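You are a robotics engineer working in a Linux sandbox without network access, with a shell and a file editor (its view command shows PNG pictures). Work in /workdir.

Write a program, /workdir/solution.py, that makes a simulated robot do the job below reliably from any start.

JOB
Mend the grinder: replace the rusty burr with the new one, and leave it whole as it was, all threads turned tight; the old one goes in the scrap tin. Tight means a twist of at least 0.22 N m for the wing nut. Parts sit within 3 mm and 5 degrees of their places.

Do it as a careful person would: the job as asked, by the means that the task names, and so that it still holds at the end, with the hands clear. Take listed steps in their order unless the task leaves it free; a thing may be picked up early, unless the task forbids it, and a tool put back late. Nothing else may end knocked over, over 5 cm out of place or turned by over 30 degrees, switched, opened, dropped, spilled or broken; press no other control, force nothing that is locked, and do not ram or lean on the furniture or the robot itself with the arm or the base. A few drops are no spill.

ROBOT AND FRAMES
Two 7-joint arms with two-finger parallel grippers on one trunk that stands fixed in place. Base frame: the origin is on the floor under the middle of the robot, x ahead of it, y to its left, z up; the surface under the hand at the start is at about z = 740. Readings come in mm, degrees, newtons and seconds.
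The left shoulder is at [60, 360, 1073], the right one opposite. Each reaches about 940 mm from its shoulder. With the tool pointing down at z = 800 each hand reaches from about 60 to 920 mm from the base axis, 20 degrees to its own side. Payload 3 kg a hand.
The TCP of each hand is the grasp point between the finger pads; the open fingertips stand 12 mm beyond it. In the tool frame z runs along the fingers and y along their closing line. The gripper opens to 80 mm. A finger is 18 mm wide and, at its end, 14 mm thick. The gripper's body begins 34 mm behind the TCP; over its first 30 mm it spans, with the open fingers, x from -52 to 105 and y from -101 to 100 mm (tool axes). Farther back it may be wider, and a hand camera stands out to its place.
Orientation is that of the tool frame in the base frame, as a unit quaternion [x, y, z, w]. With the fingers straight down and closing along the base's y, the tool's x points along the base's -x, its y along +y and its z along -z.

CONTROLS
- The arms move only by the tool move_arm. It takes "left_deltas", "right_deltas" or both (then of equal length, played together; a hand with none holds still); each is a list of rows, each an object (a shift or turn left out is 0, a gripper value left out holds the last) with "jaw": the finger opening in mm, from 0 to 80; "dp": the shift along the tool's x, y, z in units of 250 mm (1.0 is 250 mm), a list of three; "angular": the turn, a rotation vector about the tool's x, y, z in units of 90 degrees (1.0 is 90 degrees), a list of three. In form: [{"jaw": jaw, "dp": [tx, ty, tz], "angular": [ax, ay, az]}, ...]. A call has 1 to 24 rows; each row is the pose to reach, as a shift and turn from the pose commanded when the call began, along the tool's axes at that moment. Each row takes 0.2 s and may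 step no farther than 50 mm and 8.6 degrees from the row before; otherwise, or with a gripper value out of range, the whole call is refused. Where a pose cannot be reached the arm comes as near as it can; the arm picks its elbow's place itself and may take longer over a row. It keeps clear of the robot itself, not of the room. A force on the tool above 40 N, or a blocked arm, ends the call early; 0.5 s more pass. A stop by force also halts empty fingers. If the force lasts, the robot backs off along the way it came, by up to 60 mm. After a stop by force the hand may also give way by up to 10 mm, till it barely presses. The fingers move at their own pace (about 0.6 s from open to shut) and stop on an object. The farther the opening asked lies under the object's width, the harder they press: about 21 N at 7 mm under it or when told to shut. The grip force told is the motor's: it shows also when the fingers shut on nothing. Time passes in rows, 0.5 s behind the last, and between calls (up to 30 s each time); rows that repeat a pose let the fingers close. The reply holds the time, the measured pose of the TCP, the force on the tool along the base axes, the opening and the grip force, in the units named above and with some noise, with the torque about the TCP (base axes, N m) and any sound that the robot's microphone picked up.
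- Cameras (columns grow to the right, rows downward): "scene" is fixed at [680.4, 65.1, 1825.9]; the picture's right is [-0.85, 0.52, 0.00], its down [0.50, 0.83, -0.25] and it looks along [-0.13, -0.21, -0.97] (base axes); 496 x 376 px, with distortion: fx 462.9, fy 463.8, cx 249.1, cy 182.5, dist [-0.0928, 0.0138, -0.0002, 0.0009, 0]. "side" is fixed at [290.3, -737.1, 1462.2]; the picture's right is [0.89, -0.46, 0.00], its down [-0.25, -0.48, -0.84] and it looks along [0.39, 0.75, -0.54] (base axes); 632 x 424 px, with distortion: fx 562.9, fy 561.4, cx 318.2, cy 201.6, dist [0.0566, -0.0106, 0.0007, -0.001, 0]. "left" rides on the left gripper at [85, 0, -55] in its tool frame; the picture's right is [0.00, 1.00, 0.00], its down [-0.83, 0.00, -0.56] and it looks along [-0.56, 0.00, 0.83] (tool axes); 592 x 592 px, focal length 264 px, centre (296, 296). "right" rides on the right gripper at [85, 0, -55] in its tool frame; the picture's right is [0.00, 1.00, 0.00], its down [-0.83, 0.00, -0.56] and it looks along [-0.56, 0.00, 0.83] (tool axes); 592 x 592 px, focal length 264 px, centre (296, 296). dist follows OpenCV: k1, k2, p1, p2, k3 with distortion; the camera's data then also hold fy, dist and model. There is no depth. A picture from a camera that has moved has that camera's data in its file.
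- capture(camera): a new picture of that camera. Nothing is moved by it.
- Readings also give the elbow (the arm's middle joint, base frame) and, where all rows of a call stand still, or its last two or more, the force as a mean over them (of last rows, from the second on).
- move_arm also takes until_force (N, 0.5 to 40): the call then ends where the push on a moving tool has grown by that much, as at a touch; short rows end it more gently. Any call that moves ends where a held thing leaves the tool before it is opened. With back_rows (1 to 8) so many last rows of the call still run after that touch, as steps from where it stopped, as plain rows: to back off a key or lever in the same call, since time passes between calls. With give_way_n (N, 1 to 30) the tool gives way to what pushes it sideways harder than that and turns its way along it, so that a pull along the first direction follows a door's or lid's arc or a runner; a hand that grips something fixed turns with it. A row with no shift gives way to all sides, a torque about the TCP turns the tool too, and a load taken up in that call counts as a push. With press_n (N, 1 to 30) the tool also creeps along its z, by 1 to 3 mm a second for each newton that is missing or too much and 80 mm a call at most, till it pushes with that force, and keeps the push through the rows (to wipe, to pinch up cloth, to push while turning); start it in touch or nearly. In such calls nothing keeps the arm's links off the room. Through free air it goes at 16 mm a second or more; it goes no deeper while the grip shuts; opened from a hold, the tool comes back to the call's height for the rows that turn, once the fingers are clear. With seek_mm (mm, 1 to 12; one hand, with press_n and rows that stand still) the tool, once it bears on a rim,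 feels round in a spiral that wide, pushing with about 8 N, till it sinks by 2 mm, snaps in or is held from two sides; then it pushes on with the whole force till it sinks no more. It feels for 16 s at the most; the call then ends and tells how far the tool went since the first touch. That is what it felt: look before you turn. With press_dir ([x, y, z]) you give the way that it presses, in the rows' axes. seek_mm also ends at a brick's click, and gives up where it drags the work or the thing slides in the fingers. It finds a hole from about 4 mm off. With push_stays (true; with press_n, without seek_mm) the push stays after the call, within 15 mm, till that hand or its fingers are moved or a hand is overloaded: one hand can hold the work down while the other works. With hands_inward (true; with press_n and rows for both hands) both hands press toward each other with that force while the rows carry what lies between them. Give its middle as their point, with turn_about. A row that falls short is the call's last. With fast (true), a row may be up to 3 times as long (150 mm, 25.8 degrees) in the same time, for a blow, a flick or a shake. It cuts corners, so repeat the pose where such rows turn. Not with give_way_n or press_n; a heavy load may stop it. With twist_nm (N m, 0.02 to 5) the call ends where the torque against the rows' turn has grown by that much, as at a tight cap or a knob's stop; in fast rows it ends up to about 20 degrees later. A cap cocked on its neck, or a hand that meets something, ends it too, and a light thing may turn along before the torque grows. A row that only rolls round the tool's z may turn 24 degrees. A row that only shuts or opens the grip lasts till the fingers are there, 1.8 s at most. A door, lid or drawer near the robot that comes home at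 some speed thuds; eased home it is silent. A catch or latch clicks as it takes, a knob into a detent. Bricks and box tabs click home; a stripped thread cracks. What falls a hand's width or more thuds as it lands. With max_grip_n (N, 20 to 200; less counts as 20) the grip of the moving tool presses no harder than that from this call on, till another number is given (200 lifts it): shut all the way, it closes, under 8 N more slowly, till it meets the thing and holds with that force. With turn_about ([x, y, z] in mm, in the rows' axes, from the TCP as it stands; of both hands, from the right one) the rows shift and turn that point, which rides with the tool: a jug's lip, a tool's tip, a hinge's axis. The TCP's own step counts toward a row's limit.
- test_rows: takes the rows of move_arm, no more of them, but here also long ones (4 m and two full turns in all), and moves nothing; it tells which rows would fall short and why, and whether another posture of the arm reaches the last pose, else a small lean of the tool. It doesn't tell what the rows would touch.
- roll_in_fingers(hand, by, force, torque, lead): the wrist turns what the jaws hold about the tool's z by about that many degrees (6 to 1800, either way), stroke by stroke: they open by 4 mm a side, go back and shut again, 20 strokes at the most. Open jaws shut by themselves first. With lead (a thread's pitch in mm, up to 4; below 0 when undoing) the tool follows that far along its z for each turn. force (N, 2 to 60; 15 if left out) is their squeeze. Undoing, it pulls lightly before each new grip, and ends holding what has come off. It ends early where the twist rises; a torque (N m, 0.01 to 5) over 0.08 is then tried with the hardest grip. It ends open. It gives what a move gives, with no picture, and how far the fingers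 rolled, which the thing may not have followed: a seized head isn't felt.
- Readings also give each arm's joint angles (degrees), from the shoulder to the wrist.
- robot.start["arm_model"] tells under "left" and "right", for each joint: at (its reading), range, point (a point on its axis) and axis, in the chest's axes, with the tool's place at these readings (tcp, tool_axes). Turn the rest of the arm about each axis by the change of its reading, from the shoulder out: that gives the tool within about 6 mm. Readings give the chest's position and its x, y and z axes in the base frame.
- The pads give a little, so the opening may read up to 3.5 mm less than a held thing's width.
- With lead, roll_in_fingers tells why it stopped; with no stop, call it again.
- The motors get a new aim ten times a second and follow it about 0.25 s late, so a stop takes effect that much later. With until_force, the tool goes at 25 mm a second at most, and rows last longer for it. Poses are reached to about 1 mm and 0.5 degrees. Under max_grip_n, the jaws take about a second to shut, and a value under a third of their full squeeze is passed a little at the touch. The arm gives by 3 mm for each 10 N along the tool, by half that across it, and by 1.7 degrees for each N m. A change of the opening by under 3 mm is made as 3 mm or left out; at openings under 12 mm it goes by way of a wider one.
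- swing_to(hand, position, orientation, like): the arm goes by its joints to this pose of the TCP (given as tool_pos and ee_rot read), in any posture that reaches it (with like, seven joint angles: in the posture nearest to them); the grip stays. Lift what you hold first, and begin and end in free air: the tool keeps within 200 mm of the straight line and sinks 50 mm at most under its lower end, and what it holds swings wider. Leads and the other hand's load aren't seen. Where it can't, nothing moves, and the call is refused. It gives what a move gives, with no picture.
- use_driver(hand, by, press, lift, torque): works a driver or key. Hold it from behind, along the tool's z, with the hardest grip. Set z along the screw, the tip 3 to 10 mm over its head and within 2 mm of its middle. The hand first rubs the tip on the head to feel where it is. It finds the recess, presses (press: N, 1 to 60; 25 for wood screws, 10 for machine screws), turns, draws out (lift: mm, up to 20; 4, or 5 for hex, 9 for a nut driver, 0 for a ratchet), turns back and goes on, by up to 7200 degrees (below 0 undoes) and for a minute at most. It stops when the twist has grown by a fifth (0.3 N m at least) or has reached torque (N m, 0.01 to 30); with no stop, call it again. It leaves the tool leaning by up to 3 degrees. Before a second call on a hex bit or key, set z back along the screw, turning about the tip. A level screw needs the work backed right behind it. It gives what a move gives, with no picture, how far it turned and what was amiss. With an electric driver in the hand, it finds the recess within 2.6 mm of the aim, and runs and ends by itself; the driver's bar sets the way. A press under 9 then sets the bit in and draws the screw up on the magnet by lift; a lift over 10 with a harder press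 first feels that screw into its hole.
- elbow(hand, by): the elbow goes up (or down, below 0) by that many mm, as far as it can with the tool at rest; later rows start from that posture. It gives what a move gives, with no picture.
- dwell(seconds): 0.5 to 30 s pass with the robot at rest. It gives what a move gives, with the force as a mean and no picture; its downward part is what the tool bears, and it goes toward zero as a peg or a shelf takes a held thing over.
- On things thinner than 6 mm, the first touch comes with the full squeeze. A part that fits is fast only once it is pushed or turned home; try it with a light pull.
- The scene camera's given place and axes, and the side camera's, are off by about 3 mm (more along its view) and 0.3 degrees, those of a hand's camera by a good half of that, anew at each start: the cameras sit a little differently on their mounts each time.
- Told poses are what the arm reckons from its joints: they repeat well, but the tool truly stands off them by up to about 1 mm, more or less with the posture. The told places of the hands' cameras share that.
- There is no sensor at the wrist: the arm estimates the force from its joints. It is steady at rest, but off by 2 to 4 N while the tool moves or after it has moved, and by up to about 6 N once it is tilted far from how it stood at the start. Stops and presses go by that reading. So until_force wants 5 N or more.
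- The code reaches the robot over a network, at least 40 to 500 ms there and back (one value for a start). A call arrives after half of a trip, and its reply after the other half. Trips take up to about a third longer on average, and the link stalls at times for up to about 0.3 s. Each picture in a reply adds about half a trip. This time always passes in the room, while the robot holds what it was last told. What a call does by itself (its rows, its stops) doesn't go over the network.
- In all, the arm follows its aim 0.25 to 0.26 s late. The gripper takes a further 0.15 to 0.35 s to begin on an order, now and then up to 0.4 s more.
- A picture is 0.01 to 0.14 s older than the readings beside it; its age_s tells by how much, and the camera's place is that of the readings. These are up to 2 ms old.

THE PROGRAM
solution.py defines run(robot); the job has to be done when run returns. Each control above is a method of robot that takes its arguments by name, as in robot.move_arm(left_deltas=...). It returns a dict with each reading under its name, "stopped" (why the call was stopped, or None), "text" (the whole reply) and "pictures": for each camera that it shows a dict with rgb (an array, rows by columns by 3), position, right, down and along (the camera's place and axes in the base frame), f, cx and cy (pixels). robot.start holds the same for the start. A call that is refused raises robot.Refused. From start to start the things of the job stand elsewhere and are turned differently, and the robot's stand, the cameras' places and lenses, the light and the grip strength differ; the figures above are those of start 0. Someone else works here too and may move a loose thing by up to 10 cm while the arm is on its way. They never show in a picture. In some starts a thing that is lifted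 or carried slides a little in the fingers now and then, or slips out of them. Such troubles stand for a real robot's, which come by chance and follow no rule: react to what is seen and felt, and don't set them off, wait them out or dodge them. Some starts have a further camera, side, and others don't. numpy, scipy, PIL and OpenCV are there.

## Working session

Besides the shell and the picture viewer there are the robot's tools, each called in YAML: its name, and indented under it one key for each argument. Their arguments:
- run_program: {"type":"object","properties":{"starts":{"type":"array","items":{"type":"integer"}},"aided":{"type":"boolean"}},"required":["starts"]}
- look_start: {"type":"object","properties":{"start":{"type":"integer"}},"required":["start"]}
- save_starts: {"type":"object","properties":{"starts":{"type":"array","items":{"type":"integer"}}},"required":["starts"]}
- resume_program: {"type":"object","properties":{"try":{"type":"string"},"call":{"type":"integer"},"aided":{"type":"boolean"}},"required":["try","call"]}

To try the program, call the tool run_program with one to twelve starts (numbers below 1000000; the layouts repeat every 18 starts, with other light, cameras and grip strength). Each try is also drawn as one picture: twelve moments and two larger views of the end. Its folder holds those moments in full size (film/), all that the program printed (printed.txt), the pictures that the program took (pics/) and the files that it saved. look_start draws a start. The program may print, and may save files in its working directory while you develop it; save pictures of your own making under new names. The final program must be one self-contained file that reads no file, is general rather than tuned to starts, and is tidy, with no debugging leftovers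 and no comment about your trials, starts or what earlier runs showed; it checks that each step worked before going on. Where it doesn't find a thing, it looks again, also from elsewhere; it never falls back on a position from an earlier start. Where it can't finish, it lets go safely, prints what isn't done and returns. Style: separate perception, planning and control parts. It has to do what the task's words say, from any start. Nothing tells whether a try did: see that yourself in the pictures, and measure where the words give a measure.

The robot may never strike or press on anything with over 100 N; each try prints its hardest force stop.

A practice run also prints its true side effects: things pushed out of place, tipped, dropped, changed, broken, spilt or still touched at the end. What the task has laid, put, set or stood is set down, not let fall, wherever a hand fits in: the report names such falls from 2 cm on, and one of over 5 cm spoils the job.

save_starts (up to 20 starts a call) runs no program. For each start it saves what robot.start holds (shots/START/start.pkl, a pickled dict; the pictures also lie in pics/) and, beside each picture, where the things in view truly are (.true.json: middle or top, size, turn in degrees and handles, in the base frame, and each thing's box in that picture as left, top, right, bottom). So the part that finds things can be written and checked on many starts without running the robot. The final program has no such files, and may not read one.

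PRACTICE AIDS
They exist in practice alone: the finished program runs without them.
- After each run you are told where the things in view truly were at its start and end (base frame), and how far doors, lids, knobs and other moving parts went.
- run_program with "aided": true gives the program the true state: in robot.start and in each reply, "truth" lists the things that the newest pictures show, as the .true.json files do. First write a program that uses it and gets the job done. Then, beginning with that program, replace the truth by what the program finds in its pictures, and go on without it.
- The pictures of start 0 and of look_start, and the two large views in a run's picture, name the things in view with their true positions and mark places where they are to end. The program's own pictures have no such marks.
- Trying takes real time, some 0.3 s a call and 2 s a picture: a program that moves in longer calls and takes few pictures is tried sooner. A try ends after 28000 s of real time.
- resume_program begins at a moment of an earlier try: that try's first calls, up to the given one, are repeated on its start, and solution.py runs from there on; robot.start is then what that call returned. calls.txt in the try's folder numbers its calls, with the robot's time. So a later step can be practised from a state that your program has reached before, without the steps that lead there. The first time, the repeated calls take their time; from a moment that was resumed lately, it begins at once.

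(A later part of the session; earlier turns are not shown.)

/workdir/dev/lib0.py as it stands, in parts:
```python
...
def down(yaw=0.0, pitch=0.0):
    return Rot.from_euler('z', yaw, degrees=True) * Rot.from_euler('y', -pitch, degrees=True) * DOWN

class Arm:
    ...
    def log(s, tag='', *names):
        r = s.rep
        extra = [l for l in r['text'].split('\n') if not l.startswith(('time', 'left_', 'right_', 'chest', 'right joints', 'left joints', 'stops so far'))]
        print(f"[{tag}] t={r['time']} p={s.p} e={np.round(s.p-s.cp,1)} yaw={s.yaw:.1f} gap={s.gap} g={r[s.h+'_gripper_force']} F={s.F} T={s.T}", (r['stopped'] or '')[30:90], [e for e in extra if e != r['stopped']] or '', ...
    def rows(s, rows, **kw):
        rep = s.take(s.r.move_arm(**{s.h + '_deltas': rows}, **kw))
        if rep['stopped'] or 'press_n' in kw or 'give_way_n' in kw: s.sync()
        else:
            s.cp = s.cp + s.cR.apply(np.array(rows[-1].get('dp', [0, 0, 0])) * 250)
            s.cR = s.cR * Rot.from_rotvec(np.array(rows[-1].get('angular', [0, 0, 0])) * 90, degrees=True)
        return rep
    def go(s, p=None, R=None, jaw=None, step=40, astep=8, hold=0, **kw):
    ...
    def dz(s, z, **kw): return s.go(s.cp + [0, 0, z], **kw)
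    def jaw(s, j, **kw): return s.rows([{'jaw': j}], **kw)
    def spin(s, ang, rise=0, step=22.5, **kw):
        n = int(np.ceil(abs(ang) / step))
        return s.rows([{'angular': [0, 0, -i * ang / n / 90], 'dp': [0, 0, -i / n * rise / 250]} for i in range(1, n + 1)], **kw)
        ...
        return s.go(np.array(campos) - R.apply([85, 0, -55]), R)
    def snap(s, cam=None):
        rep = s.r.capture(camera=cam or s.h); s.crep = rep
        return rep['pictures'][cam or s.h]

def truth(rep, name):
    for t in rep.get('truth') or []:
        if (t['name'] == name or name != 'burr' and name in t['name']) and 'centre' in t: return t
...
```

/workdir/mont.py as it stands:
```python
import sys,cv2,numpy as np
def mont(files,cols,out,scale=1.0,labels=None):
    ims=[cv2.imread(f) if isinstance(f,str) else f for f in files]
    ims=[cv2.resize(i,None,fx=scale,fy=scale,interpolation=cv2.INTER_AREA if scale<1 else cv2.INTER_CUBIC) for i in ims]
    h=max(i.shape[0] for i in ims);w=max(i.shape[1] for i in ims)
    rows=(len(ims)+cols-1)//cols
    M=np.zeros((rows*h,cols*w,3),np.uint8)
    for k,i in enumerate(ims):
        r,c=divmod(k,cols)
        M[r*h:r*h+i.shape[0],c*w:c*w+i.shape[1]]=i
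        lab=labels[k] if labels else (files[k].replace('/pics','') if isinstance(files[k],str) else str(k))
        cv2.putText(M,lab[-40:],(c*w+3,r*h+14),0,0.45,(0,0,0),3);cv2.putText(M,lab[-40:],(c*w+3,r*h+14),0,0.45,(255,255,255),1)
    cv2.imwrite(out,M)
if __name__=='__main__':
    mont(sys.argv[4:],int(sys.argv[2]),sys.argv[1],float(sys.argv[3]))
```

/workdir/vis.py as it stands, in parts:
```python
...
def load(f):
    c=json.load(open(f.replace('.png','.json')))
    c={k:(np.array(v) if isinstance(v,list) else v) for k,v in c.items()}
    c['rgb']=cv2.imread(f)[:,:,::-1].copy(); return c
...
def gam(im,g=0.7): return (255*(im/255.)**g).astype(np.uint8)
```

View /workdir/v/a.png

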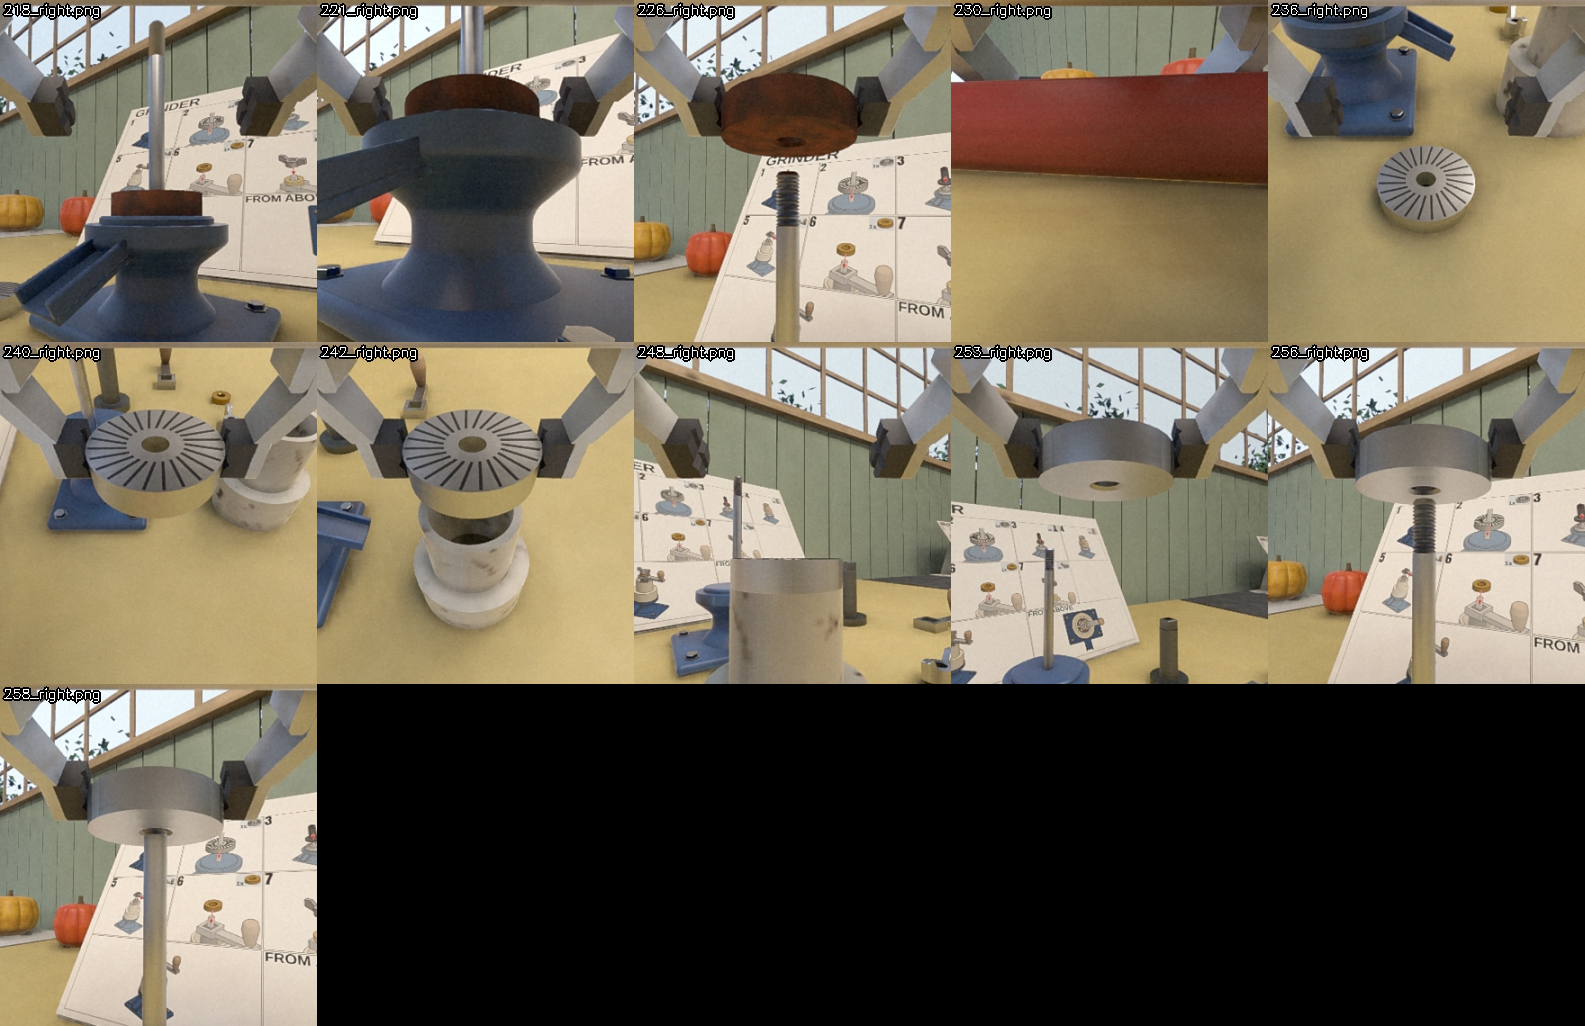

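```bash
cd /workdir; sed -i "s/'right joints', 'left joints'/'right joints', 'left joints', 'stops so far'/; s/(r\['stopped'\] or '')\[:70\]/(r['stopped'] or '')[30:90]/" dev/lib0.py; cat > dev/e6.py <<'E'
def fw(yaw): return np.array([np.cos(np.radians(yaw)), np.sin(np.radians(yaw)), 0])
def run(robot):
    a = Arm(robot, 'right')
    a.go([680.5, -360, 960], down(0), jaw=35); a.z(860); a.snap(); a.z(827.5, step=10); a.jaw(0); a.z(1025); a.go([670, -190, 1025]); a.z(1016); a.snap(); a.log('over', 'runner'); print(a.rep['right_joint angles'])
    a.z(1000, step=2, until_force=6); a.log('on', 'runner')
    if a.rep['stopped']: return
    a.z(912, step=5, until_force=8); a.z(898, step=1.5, until_force=8); a.log('seat', 'runner')
    a.jaw(35); a.z(980); a.go([520.5, -170, 900], down(0, 45), jaw=75); a.snap(); a.z(814, step=10); a.jaw(0); print(a.rep['right_joint angles'])
    a.z(1015); a.go([670, -190, 1015]); a.z(900, step=10); a.snap(); a.z(868, step=2, until_force=8); a.log('seat', 'bell')
    a.jaw(75); a.go([630, -190, 885]); a.z(980)
    a.go([601, -429, 960], down(-90), jaw=45); a.z(800); a.snap(); a.z(753.5, step=10); a.jaw(0); a.z(950); a.go([670, -190, 950]); a.z(925, step=10); a.snap(); a.log('over', 'crank')
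    a.z(898, step=2, until_force=6); a.log('seat', 'crank'); a.snap()
    a.jaw(45); a.z(980); a.log('left', 'crank')
    a.go([520, -380, 960], down(0), jaw=45); a.z(800); a.snap(); a.z(753, step=10); a.jaw(0); a.z(980); a.go([670, -190, 980]); a.z(940); a.snap(); a.log('over', 'bush')
    a.z(912, step=2, until_force=6); a.log('seat', 'bush', 'crank'); a.jaw(45); a.z(980)
    a.go([520, -302, 980], down(6), jaw=60); a.z(800); a.snap(); a.z(762, step=10); a.jaw(0); a.z(990); a.go([670, -190, 990]); a.go(R=down(0)); a.spin(180); a.z(950); a.snap(); a.log('over', 'nut')
    a.z(938, step=1, until_force=5); a.log('touch', 'nut'); a.snap()
    z = a.p[2]
    for k in range(16):
        a.go([670, -190, z - 0.5], down(180))
        a.jaw(0)
        a.spin(-180, -0.75, step=15, twist_nm=0.35); a.log('turn', 'nut', 'crank')
        z -= 0.75
        if a.rep['stopped']: break
        a.jaw(58); a.spin(180)
    a.rows([{}, {}, {}]); a.log('rest', 'nut', 'crank')
    a.jaw(58); a.log('open', 'nut', 'crank'); a.z(980); a.snap()
E
cat dev/lib0.py dev/e6.py > solution.py; tail -1 runs/007_start0/calls.txt
```

```text
223 329.2 s move_arm
```

resume_program:
  try: "runs/007_start0"
  call: 223
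  aided: true

```text
start 0: the program ran to its end; ended at 573 s after 148 calls; force stops 0; side effects: none; picture: runs/008_start0/film.png
truly, at the start (base frame, mm): burr middle [617.0, -82.0, 746.0], turned 121.0 degrees; grinder runner middle [670.0, -190.0, 861.0], turned -90.0 degrees; grinder bell middle [670.0, -190.0, 841.0], turned -90.0 degrees; grinder crank middle [670.0, -223.0, 916.0], turned -90.0 degrees; brass bush middle [670.0, -190.0, 909.0], turned -90.0 degrees; wing nut middle [670.0, -190.0, 924.0], turned -90.0 degrees; scrap tin top [597.0, 129.0, 744.0], turned -57.0 degrees; scrap tin middle [597.0, 129.0, 752.0], turned -57.0 degrees
truly, at the end (base frame, mm): burr middle [616.0, -82.0, 746.0], turned 121.0 degrees; grinder runner middle [670.0, -190.0, 848.0], turned -90.0 degrees; grinder bell middle [669.0, -189.0, 841.0], turned -43.0 degrees; grinder crank middle [672.0, -227.0, 904.0], turned -90.0 degrees; brass bush middle [670.0, -190.0, 904.0], turned -93.0 degrees; wing nut middle [670.0, -190.0, 921.0], turned -88.0 degrees; rusty burr middle [591.0, 123.0, 750.0], turned -87.0 degrees; scrap tin top [597.0, 129.0, 744.0], turned -57.0 degrees; grinder leaflet middle [876.0, -190.0, 873.0], turned -80.0 degrees; scrap tin middle [597.0, 129.0, 752.0], turned -57.0 degrees
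]   nut: [670.0, -190.0, 928.0] yaw 93.0 tilt 0 | crank: [671.0, -228.0, 904.0] yaw -90.0 tilt 15
[turn] t=489.4 p=[ 670.3 -189.5  942.9] e=[ 0.3  0.5 -0.4] yaw=-0.0 gap=45.4 g=21.2 F=[2.8 1.5 1.8] T=[ 0.17  0.1  -0.04]   nut: [670.0, -190.0, 927.0] yaw -87.0 tilt 0 | crank: [671.0, -228.0, 904.0] yaw -90.0 tilt 15
[turn] t=498.1 p=[ 670.6 -189.4  942. ] e=[ 0.6  0.6 -0.5] yaw=-0.2 gap=45.4 g=20.4 F=[4.2 3.6 0.7] T=[ 0.05  0.14 -0.08]   nut: [670.0, -190.0, 927.0] yaw 93.0 tilt 0 | crank: [671.0, -228.0, 904.0] yaw -90.0 tilt 15
[turn] t=509.1 p=[ 670.4 -189.6  941.2] e=[ 0.4  0.4 -0.6] yaw=-0.0 gap=45.4 g=21.1 F=[4.1 3.6 2.5] T=[0.12 0.18 0.05]   nut: [670.0, -190.0, 926.0] yaw -88.0 tilt 0 | crank: [671.0, -228.0, 904.0] yaw -90.0 tilt 15
[turn] t=518.0 p=[ 670.4 -189.6  940.1] e=[ 0.4  0.4 -0.9] yaw=0.1 gap=45.4 g=20.9 F=[-0.2  1.3  0.2] T=[ 0.24 -0.04  0.01]   nut: [670.0, -190.0, 925.0] yaw 92.0 tilt 0 | crank: [671.0, -228.0, 904.0] yaw -90.0 tilt 15
[turn] t=528.7 p=[ 670.3 -189.5  939.6] e=[ 0.3  0.5 -0.7] yaw=0.3 gap=45.4 g=20.9 F=[3.2 2.6 1.7] T=[0.05 0.03 0.06]   nut: [670.0, -190.0, 924.0] yaw -87.0 tilt 0 | crank: [671.0, -228.0, 904.0] yaw -90.0 tilt 15
[turn] t=537.4 p=[ 670.3 -189.6  939.4] e=[ 0.3  0.4 -0.1] yaw=-0.0 gap=45.4 g=20.3 F=[4.1 3.3 2.1] T=[-0.14 -0.06 -0.04]   nut: [670.0, -190.0, 924.0] yaw 92.0 tilt 0 | crank: [671.0, -228.0, 904.0] yaw -90.0 tilt 15
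[turn] t=546.7 p=[ 670.2 -189.5  937.8] e=[ 0.2  0.5 -1. ] yaw=0.2 gap=45.4 g=20.7 F=[3.1 3.5 1.2] T=[-0.04 -0.02 -0.02]   nut: [670.0, -190.0, 923.0] yaw -88.0 tilt 0 | crank: [672.0, -228.0, 904.0] yaw -90.0 tilt 14
[turn] t=556.2 p=[ 669.9 -189.6  937.1] e=[-0.1  0.4 -0.9] yaw=0.2 gap=45.4 g=20.8 F=[0.9 0.1 1.4] T=[ 0.1  -0.05 -0.08]   nut: [670.0, -190.0, 922.0] yaw 92.0 tilt 0 | crank: [672.0, -227.0, 904.0] yaw -90.0 tilt 13
[turn] t=566.0 p=[ 670.5 -189.5  936.4] e=[ 0.5  0.5 -0.9] yaw=0.2 gap=45.4 g=21.4 F=[3.9 2.8 1.5] T=[0.26 0.03 0.06]   nut: [670.0, -190.0, 921.0] yaw -88.0 tilt 0 | crank: [672.0, -227.0, 904.0] yaw -90.0 tilt 12
[rest] t=570.6 p=[ 670.4 -189.8  936.9] e=[ 0.4  0.2 -0.4] yaw=-179.8 gap=58.3 g=0.0 F=[-0.2  0.1  1.9] T=[ 0.06  0.01 -0.01]   nut: [670.0, -190.0, 921.0] yaw -88.0 tilt 0 | crank: [672.0, -227.0, 904.0] yaw -90.0 tilt 12
[open] t=571.5 p=[ 670.5 -189.8  936.9] e=[ 0.5  0.2 -0.4] yaw=-179.9 gap=58.3 g=0.0 F=[-0.3  0.   1.9] T=[ 0.07 -0.01 -0.01]   nut: [670.0, -190.0, 921.0] yaw -88.0 tilt 0 | crank: [672.0, -227.0, 904.0] yaw -90.0 tilt 12
```

```bash
cd /workdir; head -18 runs/008_start0/printed.txt | cut -c1-290
```

```text
[over] t=338.4 p=[ 669.7 -189.1 1015.7] e=[-0.3  0.9 -0.3] yaw=0.2 gap=16.9 g=21.1 F=[ 0.1  1.  -1.7] T=[-0.1  -0.12  0.05]   runner: [670.0, -190.0, 970.0] yaw -90.0 tilt 0
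[77.4, 74.6, -97.4, 98.2, 73.9, 94.8, -22.7]
[on] t=340.8 p=[ 670.4 -189.   999.9] e=[ 0.4  1.  -0.1] yaw=0.2 gap=16.9 g=21.1 F=[ 0.1  1.3 -0.1] T=[-0.15 -0.1   0.  ]   runner: [671.0, -190.0, 955.0] yaw -90.0 tilt 0
[seat] t=347.6 p=[ 670.6 -188.8  897.9] e=[ 0.6  1.2 -0.1] yaw=0.2 gap=16.9 g=20.8 F=[ 0.7 -0.9 -1.1] T=[ 0.15 -0.05  0.04]   runner: [671.0, -190.0, 853.0] yaw -90.0 tilt 0
[118.1, 83.7, -65.1, 139.4, 138.6, 30.9, -45.8]
[seat] t=364.0 p=[ 668.9 -189.2  892.7] e=[0. 0. 0.] yaw=0.3 gap=52.9 g=21.3 F=[-3.2 -1.5  1.2] T=[ 0.02  0.23 -0.08]  the force on the tool changed by as much as was asked; the   bell: [675.0, -189.0, 861.0] yaw -49.0 tilt 16
[over] t=380.7 p=[ 671.3 -189.4  924.8] e=[ 1.3  0.6 -0.2] yaw=-90.2 gap=28.6 g=21.1 F=[0.9 0.3 2.5] T=[ 0.12  0.02 -0.09]   crank: [671.0, -224.0, 936.0] yaw -90.0 tilt 0
[seat] t=384.2 p=[ 671.1 -188.9  903.6] e=[0. 0. 0.] yaw=-90.2 gap=28.6 g=21.5 F=[0.7 0.4 0.8] T=[ 0.07 -0.03 -0.07] : the force on the tool changed by as much as was asked; the  crank: [671.0, -223.0, 914.0] yaw -90.0 tilt 0
[left] t=386.7 p=[ 671.5 -188.9  980.5] e=[0.4 0.  0.5] yaw=-90.2 gap=44.6 g=0.0 F=[1.1 0.8 2.2] T=[-0.16  0.04 -0.01]   crank: [670.0, -228.0, 903.0] yaw -89.0 tilt 18
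[over] t=398.6 p=[ 670.7 -191.   940.1] e=[ 0.7 -1.   0.1] yaw=-0.2 gap=27.4 g=20.7 F=[0.5 0.3 2.7] T=[-0.07 -0.05 -0.04]   bush: [671.0, -192.0, 931.0] yaw -93.0 tilt 0
[seat] t=402.2 p=[ 670.  -190.3  912.4] e=[ 0.  -0.3  0.4] yaw=-0.1 gap=27.4 g=21.2 F=[0.2 1.7 2.9] T=[-0.09 -0.07  0.11]   bush: [670.0, -191.0, 903.0] yaw -93.0 tilt 1 | crank: [671.0, -225.0, 905.0] yaw -89.0 tilt 8
[over] t=418.6 p=[ 671.  -190.8  950.2] e=[ 1.  -0.8  0.2] yaw=179.7 gap=45.2 g=20.7 F=[1.5 1.2 1.7] T=[-0.13  0.13 -0.05]   nut: [671.0, -191.0, 935.0] yaw -85.0 tilt 3
[touch] t=420.3 p=[ 670.3 -190.6  949.8] e=[0. 0. 0.] yaw=179.7 gap=45.4 g=20.2 F=[1.5 1.1 2.5] T=[-0.09  0.12 -0.14]  the force on the tool changed by as much as was asked; the   nut: [670.0, -191.0, 934.0] yaw -86.0 tilt 4
[turn] t=425.9 p=[ 670.2 -188.7  949.9] e=[0.2 1.3 1.4] yaw=-0.1 gap=45.4 g=20.9 F=[2.6 2.1 3.5] T=[ 0.1  -0.06 -0.04]   nut: [670.0, -190.0, 934.0] yaw 94.0 tilt 4 | crank: [671.0, -228.0, 904.0] yaw -90.0 tilt 15
[turn] t=435.0 p=[ 670.2 -189.5  947.3] e=[ 0.2  0.5 -0.5] yaw=0.3 gap=45.4 g=20.9 F=[-0.6  0.1  0.1] T=[ 0.12 -0.16 -0.1 ]   nut: [670.0, -190.0, 932.0] yaw -85.0 tilt 0 | crank: [671.0, -228.0, 904.0] yaw -90.0 tilt 15
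[turn] t=444.1 p=[ 670.7 -189.6  947.1] e=[0.7 0.4 0.1] yaw=0.0 gap=45.4 g=21.0 F=[5.4 4.2 2.4] T=[-0.1   0.02 -0.09]   nut: [670.0, -190.0, 931.0] yaw 94.0 tilt 0 | crank: [671.0, -228.0, 904.0] yaw -90.0 tilt 15
[turn] t=453.2 p=[ 670.7 -189.7  946.2] e=[ 0.7  0.3 -0.1] yaw=-0.1 gap=45.4 g=20.9 F=[3.  4.9 1.1] T=[-0.31  0.07  0.04]   nut: [670.0, -190.0, 930.0] yaw -86.0 tilt 0 | crank: [671.0, -228.0, 904.0] yaw -90.0 tilt 15
[turn] t=462.5 p=[ 670.5 -189.4  945.1] e=[ 0.5  0.6 -0.4] yaw=-0.1 gap=45.4 g=20.7 F=[1.7 3.1 1.7] T=[ 0.12 -0.03  0.06]   nut: [670.0, -190.0, 930.0] yaw 93.0 tilt 0 | crank: [671.0, -228.0, 904.0] yaw -90.0 tilt 15
```

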